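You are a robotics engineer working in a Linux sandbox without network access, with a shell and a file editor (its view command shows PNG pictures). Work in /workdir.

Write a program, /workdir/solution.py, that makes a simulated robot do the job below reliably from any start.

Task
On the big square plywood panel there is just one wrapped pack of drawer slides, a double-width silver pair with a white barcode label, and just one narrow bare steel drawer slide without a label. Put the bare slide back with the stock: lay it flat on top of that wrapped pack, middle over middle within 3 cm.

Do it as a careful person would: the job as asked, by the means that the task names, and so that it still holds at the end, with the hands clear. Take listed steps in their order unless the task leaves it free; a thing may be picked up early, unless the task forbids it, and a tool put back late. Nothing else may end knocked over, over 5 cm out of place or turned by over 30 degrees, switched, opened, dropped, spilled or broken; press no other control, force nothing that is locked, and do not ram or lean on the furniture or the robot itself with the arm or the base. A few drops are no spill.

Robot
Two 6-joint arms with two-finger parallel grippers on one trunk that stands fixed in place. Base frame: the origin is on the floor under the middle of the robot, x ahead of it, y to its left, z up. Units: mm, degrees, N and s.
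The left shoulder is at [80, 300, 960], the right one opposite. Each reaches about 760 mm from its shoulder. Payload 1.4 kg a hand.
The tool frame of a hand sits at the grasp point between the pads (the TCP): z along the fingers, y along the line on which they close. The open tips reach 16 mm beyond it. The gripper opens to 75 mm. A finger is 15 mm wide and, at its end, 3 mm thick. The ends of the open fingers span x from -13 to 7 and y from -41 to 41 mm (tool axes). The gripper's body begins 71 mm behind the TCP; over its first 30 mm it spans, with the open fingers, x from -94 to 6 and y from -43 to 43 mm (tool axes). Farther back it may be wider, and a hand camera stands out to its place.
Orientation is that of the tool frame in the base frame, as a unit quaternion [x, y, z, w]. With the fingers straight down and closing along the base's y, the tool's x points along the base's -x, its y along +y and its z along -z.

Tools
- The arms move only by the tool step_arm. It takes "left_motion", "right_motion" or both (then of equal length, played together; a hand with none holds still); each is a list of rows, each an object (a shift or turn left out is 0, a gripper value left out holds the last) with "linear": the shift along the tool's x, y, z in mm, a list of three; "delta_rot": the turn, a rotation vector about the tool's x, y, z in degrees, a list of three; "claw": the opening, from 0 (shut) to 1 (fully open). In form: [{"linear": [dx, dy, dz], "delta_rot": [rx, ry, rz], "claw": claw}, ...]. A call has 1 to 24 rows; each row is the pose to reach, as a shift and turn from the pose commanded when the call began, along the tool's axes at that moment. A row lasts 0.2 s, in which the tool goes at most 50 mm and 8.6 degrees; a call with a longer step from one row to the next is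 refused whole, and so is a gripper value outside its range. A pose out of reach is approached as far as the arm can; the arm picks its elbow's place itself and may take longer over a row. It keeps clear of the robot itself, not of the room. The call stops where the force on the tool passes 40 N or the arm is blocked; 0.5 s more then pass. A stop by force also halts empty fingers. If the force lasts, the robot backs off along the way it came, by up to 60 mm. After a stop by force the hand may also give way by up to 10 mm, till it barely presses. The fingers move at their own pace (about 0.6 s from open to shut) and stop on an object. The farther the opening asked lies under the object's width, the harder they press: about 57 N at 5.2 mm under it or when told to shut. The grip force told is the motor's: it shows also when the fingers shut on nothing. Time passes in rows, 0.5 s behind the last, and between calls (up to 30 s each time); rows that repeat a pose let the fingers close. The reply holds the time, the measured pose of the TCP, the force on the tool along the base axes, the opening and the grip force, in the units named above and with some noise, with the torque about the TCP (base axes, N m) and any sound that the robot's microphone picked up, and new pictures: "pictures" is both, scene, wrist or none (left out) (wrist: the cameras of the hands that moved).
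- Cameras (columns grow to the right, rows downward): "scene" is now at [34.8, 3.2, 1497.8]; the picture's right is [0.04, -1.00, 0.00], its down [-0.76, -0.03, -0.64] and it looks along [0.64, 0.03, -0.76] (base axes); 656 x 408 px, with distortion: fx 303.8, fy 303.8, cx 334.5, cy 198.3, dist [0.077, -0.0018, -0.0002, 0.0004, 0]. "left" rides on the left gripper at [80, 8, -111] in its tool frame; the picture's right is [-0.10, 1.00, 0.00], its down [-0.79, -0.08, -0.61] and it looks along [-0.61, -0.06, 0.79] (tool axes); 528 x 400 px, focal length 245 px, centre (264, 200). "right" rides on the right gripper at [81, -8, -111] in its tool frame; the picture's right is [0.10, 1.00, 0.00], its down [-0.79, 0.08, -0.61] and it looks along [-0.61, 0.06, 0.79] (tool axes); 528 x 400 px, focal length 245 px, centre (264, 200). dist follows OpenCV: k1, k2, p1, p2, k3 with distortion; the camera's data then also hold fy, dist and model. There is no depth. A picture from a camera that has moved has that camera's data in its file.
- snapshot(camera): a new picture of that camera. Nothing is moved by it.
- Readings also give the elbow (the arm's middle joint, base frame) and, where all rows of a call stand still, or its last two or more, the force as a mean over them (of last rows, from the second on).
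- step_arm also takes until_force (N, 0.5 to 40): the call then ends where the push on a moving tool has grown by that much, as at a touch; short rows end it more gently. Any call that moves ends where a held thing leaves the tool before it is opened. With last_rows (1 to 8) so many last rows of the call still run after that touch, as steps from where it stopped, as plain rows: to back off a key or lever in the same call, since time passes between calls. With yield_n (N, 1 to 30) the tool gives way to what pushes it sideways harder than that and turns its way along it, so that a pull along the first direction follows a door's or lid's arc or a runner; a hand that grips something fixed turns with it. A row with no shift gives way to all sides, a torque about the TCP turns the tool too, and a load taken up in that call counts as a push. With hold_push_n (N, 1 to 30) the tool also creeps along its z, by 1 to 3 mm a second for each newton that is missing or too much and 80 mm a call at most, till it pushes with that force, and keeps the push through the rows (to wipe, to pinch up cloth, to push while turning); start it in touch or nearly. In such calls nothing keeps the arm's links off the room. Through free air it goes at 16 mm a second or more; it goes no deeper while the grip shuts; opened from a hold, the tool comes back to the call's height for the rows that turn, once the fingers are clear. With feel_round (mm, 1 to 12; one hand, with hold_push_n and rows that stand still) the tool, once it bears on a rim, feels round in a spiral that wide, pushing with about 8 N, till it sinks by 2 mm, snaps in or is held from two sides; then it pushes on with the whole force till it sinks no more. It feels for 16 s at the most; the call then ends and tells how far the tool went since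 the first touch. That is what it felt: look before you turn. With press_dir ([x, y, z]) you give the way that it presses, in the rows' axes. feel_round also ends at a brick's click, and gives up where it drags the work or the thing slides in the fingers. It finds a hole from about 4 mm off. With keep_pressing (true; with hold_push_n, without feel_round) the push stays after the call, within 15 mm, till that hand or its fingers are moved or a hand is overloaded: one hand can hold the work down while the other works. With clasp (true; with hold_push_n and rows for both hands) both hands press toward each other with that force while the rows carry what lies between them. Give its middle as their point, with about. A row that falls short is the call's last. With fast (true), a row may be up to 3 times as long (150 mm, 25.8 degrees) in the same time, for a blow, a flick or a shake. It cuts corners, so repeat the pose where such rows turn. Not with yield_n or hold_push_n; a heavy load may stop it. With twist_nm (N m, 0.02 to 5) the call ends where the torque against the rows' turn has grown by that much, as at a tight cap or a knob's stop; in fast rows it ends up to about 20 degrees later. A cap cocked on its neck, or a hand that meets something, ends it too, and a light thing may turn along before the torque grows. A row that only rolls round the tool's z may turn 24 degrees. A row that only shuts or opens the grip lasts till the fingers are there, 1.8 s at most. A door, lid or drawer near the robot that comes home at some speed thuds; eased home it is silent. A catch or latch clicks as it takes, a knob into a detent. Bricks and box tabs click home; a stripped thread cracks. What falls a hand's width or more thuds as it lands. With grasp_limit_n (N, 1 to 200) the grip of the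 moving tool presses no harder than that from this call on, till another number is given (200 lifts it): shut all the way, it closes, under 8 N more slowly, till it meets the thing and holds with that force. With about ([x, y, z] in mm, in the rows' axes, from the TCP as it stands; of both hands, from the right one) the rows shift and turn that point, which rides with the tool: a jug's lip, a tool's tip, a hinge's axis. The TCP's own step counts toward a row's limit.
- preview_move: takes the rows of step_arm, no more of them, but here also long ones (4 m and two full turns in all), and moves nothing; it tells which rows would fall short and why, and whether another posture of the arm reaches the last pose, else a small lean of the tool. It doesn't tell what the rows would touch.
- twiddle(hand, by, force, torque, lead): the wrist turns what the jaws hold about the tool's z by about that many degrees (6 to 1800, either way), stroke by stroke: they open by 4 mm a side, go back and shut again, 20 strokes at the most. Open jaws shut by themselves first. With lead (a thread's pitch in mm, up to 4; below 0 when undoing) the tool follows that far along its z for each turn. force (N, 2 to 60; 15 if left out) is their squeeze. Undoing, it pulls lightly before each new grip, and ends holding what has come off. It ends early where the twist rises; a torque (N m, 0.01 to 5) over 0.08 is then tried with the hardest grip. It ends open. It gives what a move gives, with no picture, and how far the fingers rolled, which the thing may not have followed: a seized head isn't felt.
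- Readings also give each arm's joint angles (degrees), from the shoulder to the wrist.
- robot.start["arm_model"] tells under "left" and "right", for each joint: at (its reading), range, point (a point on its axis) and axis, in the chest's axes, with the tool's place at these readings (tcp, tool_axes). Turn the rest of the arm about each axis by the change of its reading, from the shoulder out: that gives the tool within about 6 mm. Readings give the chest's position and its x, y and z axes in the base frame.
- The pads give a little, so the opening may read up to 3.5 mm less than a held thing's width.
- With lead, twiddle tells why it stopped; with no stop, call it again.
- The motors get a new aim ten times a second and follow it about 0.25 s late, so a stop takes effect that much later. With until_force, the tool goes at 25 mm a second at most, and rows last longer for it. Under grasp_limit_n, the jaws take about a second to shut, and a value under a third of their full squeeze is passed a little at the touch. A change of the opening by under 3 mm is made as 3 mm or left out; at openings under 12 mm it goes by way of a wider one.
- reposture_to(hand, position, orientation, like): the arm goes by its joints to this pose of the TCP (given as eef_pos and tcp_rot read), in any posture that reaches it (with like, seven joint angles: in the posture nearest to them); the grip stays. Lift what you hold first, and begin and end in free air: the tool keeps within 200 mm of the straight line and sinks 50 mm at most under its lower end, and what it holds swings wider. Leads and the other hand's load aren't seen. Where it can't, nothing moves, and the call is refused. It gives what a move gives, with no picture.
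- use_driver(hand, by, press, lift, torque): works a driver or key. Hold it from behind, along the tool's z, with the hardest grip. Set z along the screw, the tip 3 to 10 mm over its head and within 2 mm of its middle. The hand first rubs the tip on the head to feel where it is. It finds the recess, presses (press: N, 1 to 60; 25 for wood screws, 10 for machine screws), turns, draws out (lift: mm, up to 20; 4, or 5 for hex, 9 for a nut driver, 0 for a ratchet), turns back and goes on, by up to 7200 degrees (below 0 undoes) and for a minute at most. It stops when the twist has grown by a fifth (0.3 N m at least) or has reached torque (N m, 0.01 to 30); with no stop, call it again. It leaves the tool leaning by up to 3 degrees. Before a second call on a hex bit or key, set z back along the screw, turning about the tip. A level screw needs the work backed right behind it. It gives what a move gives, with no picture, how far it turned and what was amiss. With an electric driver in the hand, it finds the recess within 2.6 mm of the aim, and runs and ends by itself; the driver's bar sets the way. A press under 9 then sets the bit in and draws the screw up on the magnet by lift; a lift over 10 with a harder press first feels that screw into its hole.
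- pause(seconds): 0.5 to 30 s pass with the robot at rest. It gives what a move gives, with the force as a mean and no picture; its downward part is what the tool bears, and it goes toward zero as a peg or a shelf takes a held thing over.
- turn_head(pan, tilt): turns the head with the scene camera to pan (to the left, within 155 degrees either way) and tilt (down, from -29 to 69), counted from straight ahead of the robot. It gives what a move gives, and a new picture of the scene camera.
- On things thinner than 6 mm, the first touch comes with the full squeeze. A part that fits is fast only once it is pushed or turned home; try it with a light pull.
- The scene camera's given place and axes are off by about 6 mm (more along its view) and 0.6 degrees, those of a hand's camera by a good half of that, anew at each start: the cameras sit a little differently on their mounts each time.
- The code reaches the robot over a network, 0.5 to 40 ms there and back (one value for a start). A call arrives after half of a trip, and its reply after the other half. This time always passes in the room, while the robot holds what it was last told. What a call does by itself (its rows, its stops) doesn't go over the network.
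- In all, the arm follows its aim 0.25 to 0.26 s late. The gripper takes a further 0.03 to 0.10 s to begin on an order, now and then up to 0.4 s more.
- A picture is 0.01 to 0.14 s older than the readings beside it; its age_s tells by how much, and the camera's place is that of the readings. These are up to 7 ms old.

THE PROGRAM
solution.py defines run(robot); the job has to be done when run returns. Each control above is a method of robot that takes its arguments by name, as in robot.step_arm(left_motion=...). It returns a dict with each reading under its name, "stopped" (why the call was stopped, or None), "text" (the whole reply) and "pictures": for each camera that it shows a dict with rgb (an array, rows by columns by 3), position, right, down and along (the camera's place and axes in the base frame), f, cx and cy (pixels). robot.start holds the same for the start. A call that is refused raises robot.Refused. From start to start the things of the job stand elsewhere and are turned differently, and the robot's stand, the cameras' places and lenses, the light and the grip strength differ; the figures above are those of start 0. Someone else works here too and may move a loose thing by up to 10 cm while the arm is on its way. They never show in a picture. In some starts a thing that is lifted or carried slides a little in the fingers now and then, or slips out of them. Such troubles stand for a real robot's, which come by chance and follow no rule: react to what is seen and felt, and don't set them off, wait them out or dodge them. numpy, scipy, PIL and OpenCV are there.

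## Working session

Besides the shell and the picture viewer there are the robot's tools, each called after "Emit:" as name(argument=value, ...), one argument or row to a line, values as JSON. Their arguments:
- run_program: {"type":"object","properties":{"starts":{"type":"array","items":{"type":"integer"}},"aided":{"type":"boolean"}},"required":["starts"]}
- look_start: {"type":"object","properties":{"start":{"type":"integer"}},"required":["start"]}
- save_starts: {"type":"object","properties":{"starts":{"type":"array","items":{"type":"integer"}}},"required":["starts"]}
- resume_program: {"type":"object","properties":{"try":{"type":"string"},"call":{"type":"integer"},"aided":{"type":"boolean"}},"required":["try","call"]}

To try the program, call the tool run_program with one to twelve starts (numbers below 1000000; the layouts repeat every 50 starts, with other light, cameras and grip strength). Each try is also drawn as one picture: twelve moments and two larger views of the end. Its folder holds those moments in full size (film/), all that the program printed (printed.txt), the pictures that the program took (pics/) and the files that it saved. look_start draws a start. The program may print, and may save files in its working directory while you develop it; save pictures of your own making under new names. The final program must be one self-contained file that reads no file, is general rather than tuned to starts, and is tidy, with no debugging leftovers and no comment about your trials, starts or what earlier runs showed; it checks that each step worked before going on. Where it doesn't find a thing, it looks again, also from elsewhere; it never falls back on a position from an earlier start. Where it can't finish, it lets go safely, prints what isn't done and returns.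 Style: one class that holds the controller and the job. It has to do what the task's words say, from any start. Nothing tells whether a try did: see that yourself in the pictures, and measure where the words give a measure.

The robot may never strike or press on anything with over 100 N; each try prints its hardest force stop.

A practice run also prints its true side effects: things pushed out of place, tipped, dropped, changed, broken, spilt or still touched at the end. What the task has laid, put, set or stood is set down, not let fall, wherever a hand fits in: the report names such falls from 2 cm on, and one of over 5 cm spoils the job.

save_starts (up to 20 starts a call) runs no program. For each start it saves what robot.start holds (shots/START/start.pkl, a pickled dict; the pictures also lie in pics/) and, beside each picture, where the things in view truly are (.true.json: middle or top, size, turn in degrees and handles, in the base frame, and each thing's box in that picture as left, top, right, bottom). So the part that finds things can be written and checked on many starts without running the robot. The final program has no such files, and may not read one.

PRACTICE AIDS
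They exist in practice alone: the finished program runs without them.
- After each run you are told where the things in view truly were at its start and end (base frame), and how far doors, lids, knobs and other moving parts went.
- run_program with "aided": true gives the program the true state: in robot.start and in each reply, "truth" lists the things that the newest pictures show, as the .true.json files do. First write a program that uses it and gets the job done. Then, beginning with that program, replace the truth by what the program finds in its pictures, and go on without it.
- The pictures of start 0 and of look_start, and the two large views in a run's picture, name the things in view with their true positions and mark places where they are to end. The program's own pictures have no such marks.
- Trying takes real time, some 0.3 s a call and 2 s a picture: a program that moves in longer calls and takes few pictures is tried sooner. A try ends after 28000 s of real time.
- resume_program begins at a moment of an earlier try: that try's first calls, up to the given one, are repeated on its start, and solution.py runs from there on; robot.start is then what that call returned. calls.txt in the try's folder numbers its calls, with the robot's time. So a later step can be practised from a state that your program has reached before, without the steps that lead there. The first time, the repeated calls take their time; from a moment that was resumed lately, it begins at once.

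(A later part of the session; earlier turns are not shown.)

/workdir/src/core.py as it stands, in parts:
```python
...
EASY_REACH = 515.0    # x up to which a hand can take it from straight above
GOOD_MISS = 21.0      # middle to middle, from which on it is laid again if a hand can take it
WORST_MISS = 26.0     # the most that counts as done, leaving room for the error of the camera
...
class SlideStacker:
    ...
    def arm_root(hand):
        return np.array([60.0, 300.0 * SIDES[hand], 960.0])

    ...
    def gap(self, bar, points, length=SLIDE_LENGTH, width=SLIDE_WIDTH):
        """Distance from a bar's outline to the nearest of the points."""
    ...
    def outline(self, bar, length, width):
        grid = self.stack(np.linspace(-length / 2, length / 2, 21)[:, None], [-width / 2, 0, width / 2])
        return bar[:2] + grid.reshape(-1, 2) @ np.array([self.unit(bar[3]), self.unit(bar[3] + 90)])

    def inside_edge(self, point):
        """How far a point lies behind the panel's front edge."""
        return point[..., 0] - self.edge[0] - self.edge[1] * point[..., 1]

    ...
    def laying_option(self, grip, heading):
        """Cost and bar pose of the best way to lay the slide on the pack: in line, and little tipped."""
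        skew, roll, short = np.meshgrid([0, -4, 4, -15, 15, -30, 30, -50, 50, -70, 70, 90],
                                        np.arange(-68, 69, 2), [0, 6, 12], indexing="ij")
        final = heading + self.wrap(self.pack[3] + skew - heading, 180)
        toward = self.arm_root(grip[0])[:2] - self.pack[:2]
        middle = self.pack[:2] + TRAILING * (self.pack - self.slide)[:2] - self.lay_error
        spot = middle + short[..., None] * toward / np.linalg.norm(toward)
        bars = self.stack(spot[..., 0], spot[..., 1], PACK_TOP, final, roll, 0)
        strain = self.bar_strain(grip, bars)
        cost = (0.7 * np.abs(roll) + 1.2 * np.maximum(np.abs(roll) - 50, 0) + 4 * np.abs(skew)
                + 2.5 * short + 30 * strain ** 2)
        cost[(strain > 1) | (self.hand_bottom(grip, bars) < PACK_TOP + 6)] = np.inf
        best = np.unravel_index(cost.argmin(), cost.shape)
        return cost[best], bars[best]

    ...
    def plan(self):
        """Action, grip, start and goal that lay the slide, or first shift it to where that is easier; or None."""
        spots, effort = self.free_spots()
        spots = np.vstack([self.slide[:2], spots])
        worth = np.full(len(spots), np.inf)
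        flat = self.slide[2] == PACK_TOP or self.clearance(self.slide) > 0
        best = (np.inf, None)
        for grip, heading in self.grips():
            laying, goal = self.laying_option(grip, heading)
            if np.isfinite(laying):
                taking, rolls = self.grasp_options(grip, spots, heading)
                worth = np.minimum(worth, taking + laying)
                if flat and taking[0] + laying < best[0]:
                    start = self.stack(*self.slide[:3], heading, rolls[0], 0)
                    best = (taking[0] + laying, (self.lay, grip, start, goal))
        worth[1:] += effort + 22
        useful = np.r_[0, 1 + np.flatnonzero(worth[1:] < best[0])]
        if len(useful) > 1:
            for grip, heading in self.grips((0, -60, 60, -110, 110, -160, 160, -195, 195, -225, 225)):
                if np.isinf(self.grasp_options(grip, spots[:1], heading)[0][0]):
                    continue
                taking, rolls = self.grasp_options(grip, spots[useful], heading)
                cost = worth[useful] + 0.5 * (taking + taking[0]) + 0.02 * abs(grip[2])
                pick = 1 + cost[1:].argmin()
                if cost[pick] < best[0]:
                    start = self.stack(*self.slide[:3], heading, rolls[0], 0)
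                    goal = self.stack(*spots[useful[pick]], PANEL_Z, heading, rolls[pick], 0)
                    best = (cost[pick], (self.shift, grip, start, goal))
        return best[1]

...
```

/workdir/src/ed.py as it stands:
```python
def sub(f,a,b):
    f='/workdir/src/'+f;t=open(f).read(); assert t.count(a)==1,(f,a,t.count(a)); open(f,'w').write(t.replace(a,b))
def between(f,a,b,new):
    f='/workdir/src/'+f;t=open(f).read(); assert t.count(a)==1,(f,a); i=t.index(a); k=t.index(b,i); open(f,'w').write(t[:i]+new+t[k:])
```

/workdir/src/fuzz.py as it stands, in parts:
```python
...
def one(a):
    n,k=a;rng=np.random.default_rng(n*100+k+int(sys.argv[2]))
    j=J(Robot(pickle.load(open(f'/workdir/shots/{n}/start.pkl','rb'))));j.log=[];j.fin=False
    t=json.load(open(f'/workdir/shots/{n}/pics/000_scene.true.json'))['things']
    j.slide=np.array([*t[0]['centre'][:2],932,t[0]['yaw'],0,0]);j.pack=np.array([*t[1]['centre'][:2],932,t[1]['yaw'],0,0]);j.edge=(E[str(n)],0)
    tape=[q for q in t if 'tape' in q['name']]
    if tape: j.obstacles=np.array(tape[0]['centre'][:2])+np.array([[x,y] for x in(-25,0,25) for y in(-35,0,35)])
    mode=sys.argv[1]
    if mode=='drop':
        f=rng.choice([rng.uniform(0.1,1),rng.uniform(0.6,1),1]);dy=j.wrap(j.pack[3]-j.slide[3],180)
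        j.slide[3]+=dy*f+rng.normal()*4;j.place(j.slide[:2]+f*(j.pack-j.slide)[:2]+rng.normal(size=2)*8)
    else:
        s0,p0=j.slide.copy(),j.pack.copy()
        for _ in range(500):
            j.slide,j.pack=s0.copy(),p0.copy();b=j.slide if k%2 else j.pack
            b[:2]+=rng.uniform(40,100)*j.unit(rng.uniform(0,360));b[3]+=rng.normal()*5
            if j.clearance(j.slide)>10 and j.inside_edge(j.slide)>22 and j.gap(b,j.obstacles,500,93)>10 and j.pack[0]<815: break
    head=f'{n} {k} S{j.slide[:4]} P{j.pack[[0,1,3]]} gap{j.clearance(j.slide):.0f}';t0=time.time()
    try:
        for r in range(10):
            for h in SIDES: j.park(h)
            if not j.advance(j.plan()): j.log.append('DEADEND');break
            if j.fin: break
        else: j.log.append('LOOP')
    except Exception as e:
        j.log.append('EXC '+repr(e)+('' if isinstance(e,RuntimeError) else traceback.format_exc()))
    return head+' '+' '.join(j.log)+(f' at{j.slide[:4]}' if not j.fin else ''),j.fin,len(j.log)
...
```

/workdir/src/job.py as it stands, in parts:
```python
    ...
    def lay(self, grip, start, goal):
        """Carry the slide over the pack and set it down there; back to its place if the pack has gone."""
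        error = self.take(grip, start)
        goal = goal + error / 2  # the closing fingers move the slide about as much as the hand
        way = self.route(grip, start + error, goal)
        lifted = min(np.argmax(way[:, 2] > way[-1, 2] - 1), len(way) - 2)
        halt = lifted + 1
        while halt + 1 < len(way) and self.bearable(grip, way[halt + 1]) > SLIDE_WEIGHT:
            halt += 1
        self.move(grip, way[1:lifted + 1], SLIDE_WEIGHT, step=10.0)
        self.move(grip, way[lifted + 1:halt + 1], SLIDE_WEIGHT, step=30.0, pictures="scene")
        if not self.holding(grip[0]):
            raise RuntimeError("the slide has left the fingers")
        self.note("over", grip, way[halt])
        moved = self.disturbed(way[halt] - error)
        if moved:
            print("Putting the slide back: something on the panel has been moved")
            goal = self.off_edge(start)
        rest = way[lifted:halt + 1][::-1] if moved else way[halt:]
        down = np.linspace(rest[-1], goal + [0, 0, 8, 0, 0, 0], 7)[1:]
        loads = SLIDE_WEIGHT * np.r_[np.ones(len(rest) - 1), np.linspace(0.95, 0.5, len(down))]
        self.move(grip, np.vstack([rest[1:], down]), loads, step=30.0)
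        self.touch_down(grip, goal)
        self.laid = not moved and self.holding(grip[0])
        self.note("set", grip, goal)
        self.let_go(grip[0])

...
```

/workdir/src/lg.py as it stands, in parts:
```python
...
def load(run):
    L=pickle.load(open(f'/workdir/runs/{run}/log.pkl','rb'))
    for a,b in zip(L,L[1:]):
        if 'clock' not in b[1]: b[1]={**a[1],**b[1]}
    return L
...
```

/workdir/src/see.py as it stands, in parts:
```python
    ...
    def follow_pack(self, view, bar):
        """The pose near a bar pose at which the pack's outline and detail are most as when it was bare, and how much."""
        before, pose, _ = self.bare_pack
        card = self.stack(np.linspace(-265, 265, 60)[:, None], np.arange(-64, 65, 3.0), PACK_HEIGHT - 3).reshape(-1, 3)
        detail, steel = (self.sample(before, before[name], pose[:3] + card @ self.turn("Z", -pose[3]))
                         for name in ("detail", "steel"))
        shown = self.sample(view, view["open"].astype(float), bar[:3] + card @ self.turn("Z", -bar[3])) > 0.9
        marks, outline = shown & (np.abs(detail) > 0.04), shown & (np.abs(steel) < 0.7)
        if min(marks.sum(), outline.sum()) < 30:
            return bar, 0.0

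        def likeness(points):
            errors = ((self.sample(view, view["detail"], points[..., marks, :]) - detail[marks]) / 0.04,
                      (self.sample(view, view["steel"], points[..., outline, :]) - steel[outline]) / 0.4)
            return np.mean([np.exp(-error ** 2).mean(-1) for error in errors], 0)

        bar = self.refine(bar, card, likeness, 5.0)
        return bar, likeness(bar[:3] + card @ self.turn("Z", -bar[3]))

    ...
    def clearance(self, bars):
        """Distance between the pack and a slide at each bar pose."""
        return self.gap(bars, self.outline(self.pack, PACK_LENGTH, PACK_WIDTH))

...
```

```bash
cd /workdir/src; python - <<'EOF'
from ed import *
sub('core.py','np.arange(-68, 69, 2), [0, 6, 12], indexing="ij")','np.arange(-68, 69, 2), [0, 6, 12, 20, 30], indexing="ij")')
sub('core.py','+ 2.5 * short + 30 * strain ** 2)','+ 2 * short + 0.05 * short ** 2 + 30 * strain ** 2)')
sub('job.py','''        goal = goal + error / 2  # the closing fingers move the slide about as much as the hand
''','''        cost, corrected = self.laying_option(grip, start[3])  # with what the hand camera has measured
        goal = (corrected if np.isfinite(cost) else goal) + error / 2  # closing moves both hand and slide
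''')
EOF
python - <<'EOF'
import json,numpy as np
E=json.load(open('/workdir/edges.json'))
for n in range(40):
    t=json.load(open(f'/workdir/shots/{n}/pics/000_scene.true.json'))['things']
    s,p=t[0],t[1];tape=[q['centre'][:2] for q in t if 'tape' in q['name']]
    r=min(np.hypot(p['centre'][0]-80,p['centre'][1]-y) for y in(300,-300))
    print(n,E.get(str(n)),s['centre'][:2],s['yaw'],p['centre'][:2],round(p['yaw']%180),'reach',round(r),tape)
EOF
```

```text
0 469 [555.0, -196.0] 90.0 [662.0, 108.0] 92 reach 613 []
1 381 [452.0, -190.0] 90.0 [600.0, 26.0] 86 reach 588 [[650.0, -450.0]]
2 531 [540.0, -64.0] 90.0 [756.0, 86.0] 81 reach 709 [[800.0, -400.0]]
3 474 [526.0, -129.0] 90.0 [763.0, -21.0] 100 reach 738 []
4 316 [359.0, -280.0] 90.0 [591.0, -62.0] 96 reach 564 [[600.0, -400.0]]
5 323 [417.0, -205.0] 90.0 [654.0, 179.0] 109 reach 587 [[600.0, -300.0]]
6 326 [421.0, -123.0] 90.0 [562.0, -71.0] 95 reach 534 [[600.0, -450.0]]
7 316 [467.0, -38.0] 90.0 [648.0, 205.0] 95 reach 576 [[600.0, -200.0]]
8 333 [390.0, -105.0] 90.0 [637.0, 220.0] 94 reach 563 [[600.0, -300.0]]
9 370 [430.0, -215.0] 90.0 [588.0, -4.0] 99 reach 588 [[650.0, -400.0]]
10 319 [370.0, -248.0] 90.0 [529.0, 77.0] 97 reach 501 [[600.0, -400.0]]
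11 311 [357.0, -219.0] 90.0 [522.0, 184.0] 95 reach 457 [[600.0, -350.0]]
12 471 [528.0, -111.0] 90.0 [770.0, 136.0] 56 reach 709 []
13 319 [366.0, -206.0] 90.0 [572.0, 84.0] 103 reach 537 [[600.0, -400.0]]
14 322 [375.0, 135.0] 90.0 [611.0, 164.0] 81 reach 548 []
15 320 [404.0, -227.0] 90.0 [554.0, 116.0] 90 reach 508 [[600.0, -350.0]]
16 475 [587.0, -55.0] 90.0 [805.0, 80.0] 75 reach 758 []
17 468 [599.0, -84.0] 90.0 [736.0, 82.0] 79 reach 691 []
18 317 [422.0, -39.0] 90.0 [564.0, -2.0] 91 reach 568 [[600.0, -400.0]]
19 320 [368.0, -138.0] 90.0 [581.0, 52.0] 103 reach 559 [[600.0, -400.0]]
20 317 [428.0, -127.0] 90.0 [656.0, 191.0] 108 reach 586 [[600.0, -300.0]]
21 325 [406.0, -135.0] 90.0 [575.0, 276.0] 87 reach 496 [[600.0, -300.0]]
22 315 [366.0, -124.0] 90.0 [627.0, 158.0] 114 reach 565 [[600.0, -400.0]]
23 326 [381.0, -161.0] 90.0 [553.0, 96.0] 88 reach 515 [[600.0, -450.0]]
24 312 [417.0, -85.0] 90.0 [612.0, 129.0] 77 reach 559 [[600.0, -400.0]]
25 524 [544.0, -39.0] 90.0 [812.0, 102.0] 88 reach 758 [[800.0, -400.0]]
26 322 [387.0, -209.0] 90.0 [561.0, -39.0] 78 reach 547 [[600.0, -500.0]]
27 402 [397.0, -188.0] 90.0 [576.0, -6.0] 94 reach 577 [[650.0, -350.0]]
28 322 [397.0, -298.0] 90.0 [548.0, 18.0] 90 reach 546 [[600.0, -400.0]]
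29 458 [500.0, -105.0] 90.0 [719.0, -13.0] 84 reach 700 []
30 476 [504.0, -74.0] 90.0 [710.0, 118.0] 114 reach 656 []
31 331 [460.0, -151.0] 90.0 [585.0, 88.0] 98 reach 548 [[600.0, -400.0]]
32 321 [444.0, -64.0] 90.0 [663.0, 176.0] 85 reach 596 [[600.0, -300.0]]
33 381 [437.0, -77.0] 90.0 [593.0, -1.0] 99 reach 594 [[650.0, -450.0]]
34 326 [369.0, -204.0] 90.0 [515.0, 198.0] 2 reach 447 [[600.0, -350.0]]
35 323 [356.0, -105.0] 90.0 [657.0, 191.0] 75 reach 587 []
36 347 [344.0, -140.0] 90.0 [620.0, 81.0] 72 reach 583 [[600.0, -400.0]]
37 526 [586.0, -141.0] 90.0 [809.0, 101.0] 77 reach 756 [[800.0, -300.0]]
38 326 [414.0, -236.0] 90.0 [636.0, 125.0] 98 reach 583 [[600.0, -400.0]]
39 321 [375.0, -136.0] 90.0 [592.0, 86.0] 87 reach 555 [[600.0, -400.0]]
```

```bash
cd /workdir/src; python - <<'EOF'
from ed import *
sub('fuzz.py','''    else:
        s0,p0''','''    elif mode=='new':
        while True:
            e=rng.choice([320,380,470,470,525,525]);j.edge=(e,0)
            j.slide[:2]=e+rng.uniform(20,140),rng.uniform(-300,140)
            j.pack[[0,1,3]]=e+rng.uniform(190,335),rng.uniform(-80,280),90+rng.normal()*14 if rng.random()<0.75 else rng.uniform(0,180)
            j.obstacles=np.array([e+280,j.pack[1]-rng.uniform(330,550)])+np.array([[x,y] for x in(-25,0,25) for y in(-35,0,35)])
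            if min(np.hypot(j.pack[0]-80,j.pack[1]-y) for y in(300,-300))<762 and j.clearance(j.slide)>20 and j.gap(j.pack,j.obstacles,500,93)>30 and j.gap(j.slide,j.obstacles)>30 and j.inside_edge(j.outline(j.pack,505,93)).min()>-60: break
        d=rng.uniform(-10,25);j.slide[0]+=d;j.pack[0]+=d;j.obstacles[:,0]+=d;j.edge=(e+d,0)
    else:
        s0,p0''')
sub('fuzz.py',"gap{j.clearance(j.slide):.0f}'","gap{j.clearance(j.slide):.0f} e{j.edge[0]:.0f}'")
EOF
python build.py; time timeout 570 python fuzz.py new 1 4; cat core.py see.py job.py dev.py > ../solution.py
```

```text
951 [(644, 121)]
5 3 S[564. -39. 932.  90.] P[835. 246. 156.] gap87 e541 shift lay-11/-60 skew-30
10 0 S[ 506. -221.  932.   90.] P[677. 274.  46.] gap32 e467 drag DEADEND at[ 516. -221.  932.   90.]
12 1 S[ 608. -273.  932.   90.] P[767. 232.  87.] gap75 e547 drag DEADEND at[ 583. -273.  932.   90.]
14 2 S[ 584. -201.  932.   90.] P[800. 159.  76.] gap88 e547 DEADEND at[ 584. -201.  932.   90.]
16 3 S[ 569. -151.  932.   90.] P[738.  15.  92.] gap98 e465 drag lay4/64 st1.4
19 1 S[ 597. -159.  932.   90.] P[775. -17. 117.] gap46 e539 drag lay-8/-66 skew-15
29 3 S[ 466. -292.  932.   90.] P[589. 252.  74.] gap59 e397 lay-4/-66 skew30
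32 0 S[603. -13. 932.  90.] P[850. 153.  71.] gap99 e548 drag shift lay11/68 skew30
35 1 S[609. -76. 932.  90.] P[752. 227. 163.] gap40 e489 drag DEADEND at[524. -76. 932.  90.]
39 3 S[ 648. -147.  932.   90.] P[801. 233. 129.] gap136 e545 drag shift shift lay-8/-54 skew-15
156 160 [ 0 69 51 38  2]
real	4m44.177s
user	9m10.427s
sys	0m0.905s
```

```bash
cd /workdir/src; python - <<'EOF'
from ed import *
sub('core.py','''                worth = np.minimum(worth, taking + laying)
''','''                afar = OUT_OF_REACH + np.linalg.norm(spots - self.arm_root(grip[0])[:2], axis=1)
                worth = np.minimum(worth, np.minimum(taking, afar) + laying)
''')
sub('core.py','np.flatnonzero(worth[1:] < best[0])]','np.flatnonzero(worth[1:] < min(best[0], max(worth[0], OUT_OF_REACH)))]')
sub('core.py','''GOOD_MISS = 21.0 ''','''OUT_OF_REACH = 1000   # cost of a place that is only a stage on the way to the laying arm
GOOD_MISS = 21.0 ''')
sub('see.py','''np.abs(steel) < 0.7)''','''np.abs(steel) < 0.7)''')
EOF
python build.py; sed -n 644p ../solution.py; time timeout 570 python fuzz.py new 1 4; cat core.py see.py job.py dev.py > ../solution.py
```

```text
953 [(646, 121)]

5 3 S[564. -39. 932.  90.] P[835. 246. 156.] gap87 e541 shift lay-11/-60 skew-30
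10 0 S[ 506. -221.  932.   90.] P[677. 274.  46.] gap32 e467 drag DEADEND at[ 516. -221.  932.   90.]
16 3 S[ 569. -151.  932.   90.] P[738.  15.  92.] gap98 e465 drag lay4/64 st1.4
19 1 S[ 597. -159.  932.   90.] P[775. -17. 117.] gap46 e539 drag lay-8/-66 skew-15
29 3 S[ 466. -292.  932.   90.] P[589. 252.  74.] gap59 e397 lay-4/-66 skew30
30 2 S[591. 138. 932.  90.] P[797. -62. 103.] gap82 e542 shift shift shift lay11/60 skew-15
32 0 S[603. -13. 932.  90.] P[850. 153.  71.] gap99 e548 drag shift lay11/68 skew30
35 1 S[609. -76. 932.  90.] P[752. 227. 163.] gap40 e489 drag DEADEND at[524. -76. 932.  90.]
39 3 S[ 648. -147.  932.   90.] P[801. 233. 129.] gap136 e545 drag shift shift lay-8/-54 skew-15
158 160 [ 0 68 50 38  4]
real	4m26.974s
user	8m40.322s
sys	0m0.869s
```

```bash
cd /workdir/src; awk 'length>120{print FILENAME": "FNR": "$0}' core.py see.py job.py; python - <<'EOF'
from ed import *
sub('see.py','''"""The pose near a bar pose at which the pack's outline and detail are most as when it was bare, and how much."""''','''"""The pose near a bar pose at which the pack looks most as it did when bare, and how much so."""''')
EOF
cat core.py see.py job.py dev.py > ../solution.py
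```

```text
see.py: 144:         """The pose near a bar pose at which the pack's outline and detail are most as when it was bare, and how much."""
```

Emit:
run_program(
  starts=[225,300,301,302,303,304,305,306,307,308,309,310],
  aided=true,
)

```text
start 225: the program ran to its end; ended at 104 s after 51 calls; force stops 0; side effects: none; picture: runs/030_start225/film.png
truly, at the start (base frame, mm): drawer slide middle [544.0, -39.0, 938.0], turned 90.0 degrees; wrapped drawer slide pack middle [812.0, 102.0, 939.0], turned -92.0 degrees; slide inner rail middle [544.0, -44.0, 942.0], slid to -0.0 (shut 0.0, open 240.0); slide middle rail middle [544.0, -39.0, 936.0], slid to 0.0 (shut 0.0, open 240.0); tape measure middle [800.0, -400.0, 965.0], turned 90.0 degrees
truly, at the end (base frame, mm): drawer slide middle [817.0, 97.0, 953.0], turned 87.0 degrees; wrapped drawer slide pack middle [812.0, 102.0, 939.0], turned -92.0 degrees
truly, parts that move: slide inner rail slides from 0 (shut) to 240 (open) mm: -0 at the start, -0 to -0 on the way, 0 at the end; slide middle rail slides from 0 (shut) to 240 (open) mm: 0 at the start, 0 to 0 on the way, 0 at the end
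S [551 -37 932 90] m0.82 e24 gap 195 miss [-271 -139] TRUE [-268 -141] z938 t0 yaw2 abs[7 1]
 plan shift ('left', -30, 110) -4 [551 122  90  -8] 
 hover n0 w[-3  0]/0.93
S [545 121 932 91] m0.79 e20 gap 195 miss [-277  18] TRUE [-273  16] z938 t0 yaw3 abs[6 3]
 plan lay ('left', 30, 0) 8 [817 105 -91  68] 
 hover n0 w[-8  0]/0.84
 over [650 115  36] foot 992 z 1010 lag 45
S [827 98 947 86] m0.75 e301 gap 0 miss [3 -3] TRUE [5 -5] z953 t0 yaw-1 abs[10 1]
Done: the slide lies on the pack, 5 mm from its middle.

start 300: the program ran to its end; ended at 88 s after 44 calls; force stops 0; side effects: none; picture: runs/030_start300/film.png
truly, at the start (base frame, mm): drawer slide middle [555.0, -196.0, 938.0], turned 90.0 degrees; wrapped drawer slide pack middle [662.0, 108.0, 939.0], turned -88.0 degrees; slide inner rail middle [555.0, -201.0, 942.0], slid to -0.0 (shut 0.0, open 240.0); slide middle rail middle [555.0, -196.0, 936.0], slid to 0.0 (shut 0.0, open 240.0)
truly, at the end (base frame, mm): drawer slide middle [664.0, 109.0, 953.0], turned 95.0 degrees; wrapped drawer slide pack middle [662.0, 108.0, 939.0], turned -88.0 degrees
truly, parts that move: slide inner rail slides from 0 (shut) to 240 (open) mm: -0 at the start, -0 to -0 on the way, 0 at the end; slide middle rail slides from 0 (shut) to 240 (open) mm: 0 at the start, 0 to 0 on the way, 0 at the end
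S [570 -194 932  90] m0.46 e86 gap 38 miss [-104 -294] TRUE [-107 -304] z938 t0 yaw-2 abs[15 1]
 plan lay ('right', -20, 0) 8 [677 105 -87  58] DRAG [-50.   -0.1]
 hover n0 w[-12   0]/0.90
S [525 -193 932  88] m0.45 e41 gap 76 miss [-149 -293] TRUE [-152 -303] z938 t0 yaw-3 abs[15 1]
 plan lay ('right', -25, 0) 4 [678 105 -87  54] 
 hover n0 w[-14   0]/1.06
 over [621 -16  31] foot 980 z 1003 lag 52
S [675 97 947 95] m0.71 e195 gap 0 miss [0 -2] TRUE [2 1] z953 t0 yaw3 abs[11 -11]
Done: the slide lies on the pack, 2 mm from its middle.

start 301: the program ran to its end; ended at 54 s after 26 calls; force stops 0; side effects: none; picture: runs/030_start301/film.png
truly, at the start (base frame, mm): drawer slide middle [452.0, -190.0, 938.0], turned 90.0 degrees; wrapped drawer slide pack middle [600.0, 26.0, 939.0], turned 86.0 degrees; slide inner rail middle [452.0, -195.0, 942.0], slid to -0.0 (shut 0.0, open 240.0); slide middle rail middle [452.0, -190.0, 936.0], slid to 0.0 (shut 0.0, open 240.0); tape measure middle [650.0, -450.0, 965.0], turned 90.0 degrees
truly, at the end (base frame, mm): drawer slide middle [605.0, 24.0, 953.0], turned 86.0 degrees; wrapped drawer slide pack middle [600.0, 26.0, 939.0], turned 86.0 degrees; tape measure middle [650.0, -450.0, 965.0], turned 90.0 degrees
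truly, parts that move: slide inner rail slides from 0 (shut) to 240 (open) mm: -0 at the start, -0 to -0 on the way, 0 at the end; slide middle rail slides from 0 (shut) to 240 (open) mm: 0 at the start, 0 to 0 on the way, 0 at the end
S [453 -176 932  89] m0.70 e81 gap 62 miss [-151 -213] TRUE [-148 -216] z938 t0 yaw4 abs[1 13]
 plan lay ('right', 35, 0) 0 [607  40  85 -34] 
 hover n0 w[4 0]/0.80
 over [580   1 -31] foot 979 z 998 lag 50
S [609 32 947 85] m0.88 e238 gap 0 miss [5 -3] TRUE [5 -2] z953 t0 yaw0 abs[4 8]
Done: the slide lies on the pack, 6 mm from its middle.

start 302: the program ran to its end; ended at 111 s after 55 calls; force stops 0; side effects: none; picture: runs/030_start302/film.png
truly, at the start (base frame, mm): drawer slide middle [540.0, -64.0, 938.0], turned 90.0 degrees; wrapped drawer slide pack middle [756.0, 86.0, 939.0], turned -99.0 degrees; slide inner rail middle [540.0, -69.0, 942.0], slid to 0.0 (shut 0.0, open 240.0); slide middle rail middle [540.0, -64.0, 936.0], slid to -0.0 (shut 0.0, open 240.0); tape measure middle [800.0, -400.0, 965.0], turned 90.0 degrees
truly, at the end (base frame, mm): drawer slide middle [745.0, 82.0, 953.0], turned 80.0 degrees; wrapped drawer slide pack middle [756.0, 86.0, 939.0], turned -99.0 degrees
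truly, parts that move: slide inner rail slides from 0 (shut) to 240 (open) mm: 0 at the start, 0 to 0 on the way, 0 at the end; slide middle rail slides from 0 (shut) to 240 (open) mm: -0 at the start, -0 to -0 on the way, 0 at the end
S [536 -66 932 89] m0.83 e18 gap 113 miss [-220 -146] TRUE [-216 -150] z938 t0 yaw9 abs[-3 -2]
 plan shift ('right', -30, 160) 4 [537  93 -90   0] 
 hover n0 w[-2  0]/0.90
S [546 98 932 86] m0.67 e30 gap 116 miss [-209  19] TRUE [-210  13] z938 t0 yaw6 abs[0 0]
 plan lay ('left', 35, 0) 8 [760  79 -99  60] 
 hover n0 w[1 0]/1.00
 over [642  89  38] foot 1010 z 1030 lag 51
S [745 79 947 79] m0.90 e229 gap 0 miss [-10  0] TRUE [-11 -4] z953 t0 yaw-1 abs[0 -2]
Done: the slide lies on the pack, 11 mm from its middle.

start 303: the program ran to its end; ended at 61 s after 29 calls; force stops 0; side effects: none; picture: runs/030_start303/film.png
truly, at the start (base frame, mm): drawer slide middle [526.0, -129.0, 938.0], turned 90.0 degrees; wrapped drawer slide pack middle [763.0, -21.0, 939.0], turned -80.0 degrees; slide inner rail middle [526.0, -134.0, 942.0], slid to -0.0 (shut 0.0, open 240.0); slide middle rail middle [526.0, -129.0, 936.0], slid to 0.0 (shut 0.0, open 240.0)
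truly, at the end (base frame, mm): drawer slide middle [766.0, -24.0, 953.0], turned 98.0 degrees; wrapped drawer slide pack middle [763.0, -21.0, 939.0], turned -80.0 degrees
truly, parts that move: slide inner rail slides from 0 (shut) to 240 (open) mm: -0 at the start, -0 to -0 on the way, 0 at the end; slide middle rail slides from 0 (shut) to 240 (open) mm: 0 at the start, 0 to 0 on the way, 0 at the end
S [537 -129 932  89] m0.53 e59 gap 141 miss [-237 -107] TRUE [-237 -108] z938 t0 yaw-10 abs[11 0]
 plan lay ('right', 30, 0) -4 [780 -19  99 -68] DRAG [-20.    0.2]
 hover n0 w[-3  0]/0.92
 over [630 -85 -35] foot 996 z 1013 lag 54
S [773 -19 947 98] m0.64 e295 gap 0 miss [-1 2] TRUE [3 -3] z953 t0 yaw-2 abs[7 4]
Done: the slide lies on the pack, 3 mm from its middle.

start 304: the program ran to its end; ended at 53 s after 26 calls; force stops 0; side effects: none; picture: runs/030_start304/film.png
truly, at the start (base frame, mm): drawer slide middle [359.0, -280.0, 938.0], turned 90.0 degrees; wrapped drawer slide pack middle [591.0, -62.0, 939.0], turned 96.0 degrees; slide inner rail middle [359.0, -285.0, 942.0], slid to -0.0 (shut 0.0, open 240.0); slide middle rail middle [359.0, -280.0, 936.0], slid to -0.0 (shut 0.0, open 240.0); tape measure middle [600.0, -400.0, 965.0], turned 90.0 degrees
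truly, at the end (base frame, mm): drawer slide middle [583.0, -56.0, 953.0], turned 98.0 degrees; wrapped drawer slide pack middle [591.0, -62.0, 939.0], turned 96.0 degrees; tape measure middle [600.0, -400.0, 965.0], turned 90.0 degrees
truly, parts that move: slide inner rail slides from 0 (shut) to 240 (open) mm: -0 at the start, -0 to -0 on the way, 0 at the end; slide middle rail slides from 0 (shut) to 240 (open) mm: -0 at the start, -0 to -0 on the way, 0 at the end
S [357 -277 932  90] m0.73 e37 gap 157 miss [-230 -217] TRUE [-232 -218] z938 t0 yaw-6 abs[-1 2]
 plan lay ('right', -10, 0) 0 [592 -54 -83  26] DRAG [15.   0.1]
 hover n0 w[1 0]/1.02
 over [591 -54  32] foot 985 z 1004 lag 43
S [578 -53 947 97] m0.89 e262 gap 0 miss [-8 6] TRUE [-8 6] z953 t0 yaw2 abs[-4 2]
Done: the slide lies on the pack, 11 mm from its middle.

start 305: the program ran to its end; ended at 101 s after 51 calls; force stops 0; side effects: none; picture: runs/030_start305/film.png
truly, at the start (base frame, mm): drawer slide middle [417.0, -205.0, 938.0], turned 90.0 degrees; wrapped drawer slide pack middle [654.0, 179.0, 939.0], turned 109.0 degrees; slide inner rail middle [417.0, -210.0, 942.0], slid to -0.0 (shut 0.0, open 240.0); slide middle rail middle [417.0, -205.0, 936.0], slid to -0.0 (shut 0.0, open 240.0); tape measure middle [600.0, -300.0, 965.0], turned 90.0 degrees
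truly, at the end (base frame, mm): drawer slide middle [647.0, 188.0, 953.0], turned 110.0 degrees; wrapped drawer slide pack middle [654.0, 179.0, 939.0], turned 109.0 degrees
truly, parts that move: slide inner rail slides from 0 (shut) to 240 (open) mm: -0 at the start, -0 to -0 on the way, 0 at the end; slide middle rail slides from 0 (shut) to 240 (open) mm: -0 at the start, -0 to -0 on the way, 0 at the end
S [422 -199 932  89] m0.73 e95 gap 198 miss [-235 -384] TRUE [-237 -384] z938 t0 yaw-19 abs[5 5]
 plan shift ('right', 15, 0) 0 [423 -79  89   0] 
 hover n0 w[-6  0]/0.58
S [422 -81 932 89] m0.79 e97 gap 159 miss [-235 -266] TRUE [-237 -264] z938 t0 yaw-19 abs[5 3]
 plan lay ('left', 35, 0) 0 [662 190 -71  26] 
 hover n0 w[-3  0]/0.88
 over [661 190  32] foot 989 z 1010 lag 57
S [651 190 947 109] m0.87 e328 gap 0 miss [-6 5] TRUE [-7 9] z953 t0 yaw1 abs[4 2]
Done: the slide lies on the pack, 9 mm from its middle.

start 306: the program ran to its end; ended at 151 s after 76 calls; force stops 0; side effects: none; picture: runs/030_start306/film.png
truly, at the start (base frame, mm): drawer slide middle [421.0, -123.0, 938.0], turned 90.0 degrees; wrapped drawer slide pack middle [562.0, -71.0, 939.0], turned -85.0 degrees; tape measure middle [600.0, -450.0, 965.0], turned 90.0 degrees; slide inner rail middle [421.0, -128.0, 942.0], slid to -0.0 (shut 0.0, open 240.0); slide middle rail middle [421.0, -123.0, 936.0], slid to -0.0 (shut 0.0, open 240.0)
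truly, at the end (base frame, mm): drawer slide middle [552.0, -71.0, 953.0], turned 95.0 degrees; wrapped drawer slide pack middle [562.0, -71.0, 939.0], turned -85.0 degrees; tape measure middle [600.0, -450.0, 965.0], turned 90.0 degrees
truly, parts that move: slide inner rail slides from 0 (shut) to 240 (open) mm: -0 at the start, -0 to -0 on the way, 0 at the end; slide middle rail slides from 0 (shut) to 240 (open) mm: -0 at the start, -0 to -0 on the way, 0 at the end
S [420 -122 932  89] m0.81 e102 gap 51 miss [-138 -53] TRUE [-141 -52] z938 t0 yaw-5 abs[0 0]
 plan lay ('right', -25, 0) 0 [562 -67 -84  16] 
 hover n0 w[2 0]/1.04
Trying again: stopped in row 9 (right hand): the held thing left the tool; the commanded pose is now the measured one
S [413 -122 932  89] m0.79 e95 gap 58 miss [-145 -54] TRUE [-148 -54] z938 t0 yaw-5 abs[0 2]
 plan lay ('right', -25, 0) 0 [562 -67 -84  16] 
 hover n0 w[2 0]/1.03
Trying again: stopped in row 4 (right hand): the held thing left the tool; the commanded pose is now the measured one
S [407 -88 932 89] m0.78 e90 gap 60 miss [-151 -20] TRUE [-153 -20] z938 t0 yaw-5 abs[-1 2]
 plan lay ('right', 20, 0) 0 [562 -67  95 -22] 
 hover n0 w[0 0]/0.70
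Trying again: stopped in row 10 (right hand): the held thing left the tool; the commanded pose is now the measured one
S [401 -93 932 89] m0.78 e83 gap 66 miss [-157 -24] TRUE [-159 -23] z938 t0 yaw-5 abs[-1 0]
 plan lay ('right', 25, 0) 0 [562 -67  95 -20] 
 hover n0 w[2 0]/0.84
 over [560 -67 -26] foot 995 z 1013 lag 41
S [550 -71 947 95] m0.88 e233 gap 0 miss [-8 -3] TRUE [-10  0] z953 t0 yaw0 abs[-1 0]
Done: the slide lies on the pack, 9 mm from its middle.

start 307: the program ran to its end; ended at 57 s after 26 calls; force stops 0; side effects: none; picture: runs/030_start307/film.png
truly, at the start (base frame, mm): drawer slide middle [467.0, -38.0, 938.0], turned 90.0 degrees; wrapped drawer slide pack middle [648.0, 205.0, 939.0], turned 95.0 degrees; slide middle rail middle [467.0, -38.0, 936.0], slid to -0.0 (shut 0.0, open 240.0); slide inner rail middle [467.0, -43.0, 942.0], slid to -0.0 (shut 0.0, open 240.0); tape measure middle [600.0, -200.0, 965.0], turned 90.0 degrees
truly, at the end (base frame, mm): drawer slide middle [653.0, 203.0, 953.0], turned 95.0 degrees; wrapped drawer slide pack middle [648.0, 205.0, 939.0], turned 95.0 degrees
truly, parts that move: slide middle rail slides from 0 (shut) to 240 (open) mm: -0 at the start, -0 to -0 on the way, 0 at the end; slide inner rail slides from 0 (shut) to 240 (open) mm: -0 at the start, -0 to -0 on the way, 0 at the end
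S [466 -26 932 89] m0.70 e146 gap 111 miss [-184 -237] TRUE [-181 -243] z938 t0 yaw-5 abs[0 11]
 plan lay ('left', 35, 0) 0 [654 215 -84  30] 
 hover n0 w[2 0]/0.88
 over [654 214  34] foot 975 z 996 lag 51
S [652 210 947 94] m0.87 e332 gap 0 miss [1 0] TRUE [5 -2] z953 t0 yaw0 abs[0 7]
Done: the slide lies on the pack, 1 mm from its middle.

start 308: the program ran to its end; ended at 59 s after 26 calls; force stops 0; side effects: none; picture: runs/030_start308/film.png
truly, at the start (base frame, mm): drawer slide middle [390.0, -105.0, 938.0], turned 90.0 degrees; wrapped drawer slide pack middle [637.0, 220.0, 939.0], turned -86.0 degrees; slide inner rail middle [390.0, -110.0, 942.0], slid to -0.0 (shut 0.0, open 240.0); slide middle rail middle [390.0, -105.0, 936.0], slid to 0.0 (shut 0.0, open 240.0); tape measure middle [600.0, -300.0, 965.0], turned 90.0 degrees
truly, at the end (base frame, mm): drawer slide middle [641.0, 215.0, 953.0], turned 94.0 degrees; wrapped drawer slide pack middle [637.0, 220.0, 939.0], turned -86.0 degrees
truly, parts that move: slide inner rail slides from 0 (shut) to 240 (open) mm: -0 at the start, -0 to -0 on the way, 0 at the end; slide middle rail slides from 0 (shut) to 240 (open) mm: 0 at the start, 0 to 0 on the way, 0 at the end
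S [403 -102 932  89] m0.87 e71 gap 190 miss [-254 -328] TRUE [-247 -325] z938 t0 yaw-4 abs[13 2]
 plan lay ('left', 35, 0) 0 [662 232 -85  32] 
 hover n0 w[-18   0]/0.72
 over [664 233  34] foot 969 z 995 lag 43
S [658 222 947 93] m0.84 e330 gap 0 miss [0 -3] TRUE [4 -5] z953 t0 yaw0 abs[17 7]
Done: the slide lies on the pack, 4 mm from its middle.

start 309: the program ran to its end; ended at 53 s after 26 calls; force stops 0; side effects: none; picture: runs/030_start309/film.png
truly, at the start (base frame, mm): drawer slide middle [430.0, -215.0, 938.0], turned 90.0 degrees; wrapped drawer slide pack middle [588.0, -4.0, 939.0], turned -81.0 degrees; slide inner rail middle [430.0, -220.0, 942.0], slid to -0.0 (shut 0.0, open 240.0); slide middle rail middle [430.0, -215.0, 936.0], slid to -0.0 (shut 0.0, open 240.0); tape measure middle [650.0, -400.0, 965.0], turned 90.0 degrees
truly, at the end (base frame, mm): drawer slide middle [583.0, 4.0, 953.0], turned 101.0 degrees; wrapped drawer slide pack middle [588.0, -4.0, 939.0], turned -81.0 degrees
truly, parts that move: slide inner rail slides from 0 (shut) to 240 (open) mm: -0 at the start, -0 to -0 on the way, 0 at the end; slide middle rail slides from 0 (shut) to 240 (open) mm: -0 at the start, -0 to -0 on the way, 0 at the end
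S [419 -210 932  90] m0.73 e60 gap 81 miss [-156 -212] TRUE [-158 -211] z938 t0 yaw-9 abs[-10  5]
 plan lay ('right', -20, 0) 0 [578   6 -81  26] 
 hover n0 w[12  0]/1.00
 over [578   6  34] foot 969 z 997 lag 58
S [569  9 947 100] m0.91 e212 gap 0 miss [-6 6] TRUE [-5 8] z953 t0 yaw2 abs[-13  5]
Done: the slide lies on the pack, 10 mm from its middle.

start 310: the program ran to its end; ended at 54 s after 26 calls; force stops 0; side effects: none; picture: runs/030_start310/film.png
truly, at the start (base frame, mm): drawer slide middle [370.0, -248.0, 938.0], turned 90.0 degrees; wrapped drawer slide pack middle [529.0, 77.0, 939.0], turned 97.0 degrees; slide inner rail middle [370.0, -253.0, 942.0], slid to -0.0 (shut 0.0, open 240.0); slide middle rail middle [370.0, -248.0, 936.0], slid to -0.0 (shut 0.0, open 240.0); tape measure middle [600.0, -400.0, 965.0], turned 90.0 degrees
truly, at the end (base frame, mm): drawer slide middle [524.0, 79.0, 953.0], turned 100.0 degrees; wrapped drawer slide pack middle [529.0, 77.0, 939.0], turned 97.0 degrees; tape measure middle [600.0, -400.0, 965.0], turned 90.0 degrees
truly, parts that move: slide inner rail slides from 0 (shut) to 240 (open) mm: -0 at the start, -0 to -0 on the way, 0 at the end; slide middle rail slides from 0 (shut) to 240 (open) mm: -0 at the start, -0 to -0 on the way, 0 at the end
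S [361 -250 932  90] m0.74 e49 gap 97 miss [-157 -325] TRUE [-159 -325] z938 t0 yaw-7 abs[-8 -2]
 plan lay ('right', 35, 0) 0 [522  81  96 -24] 
 hover n0 w[5 0]/0.85
 over [521  81 -30] foot 968 z 997 lag 54
S [513 77 947 100] m0.89 e205 gap 0 miss [-5 2] TRUE [-5 2] z953 t0 yaw3 abs[-10 -1]
Done: the slide lies on the pack, 6 mm from its middle.
```

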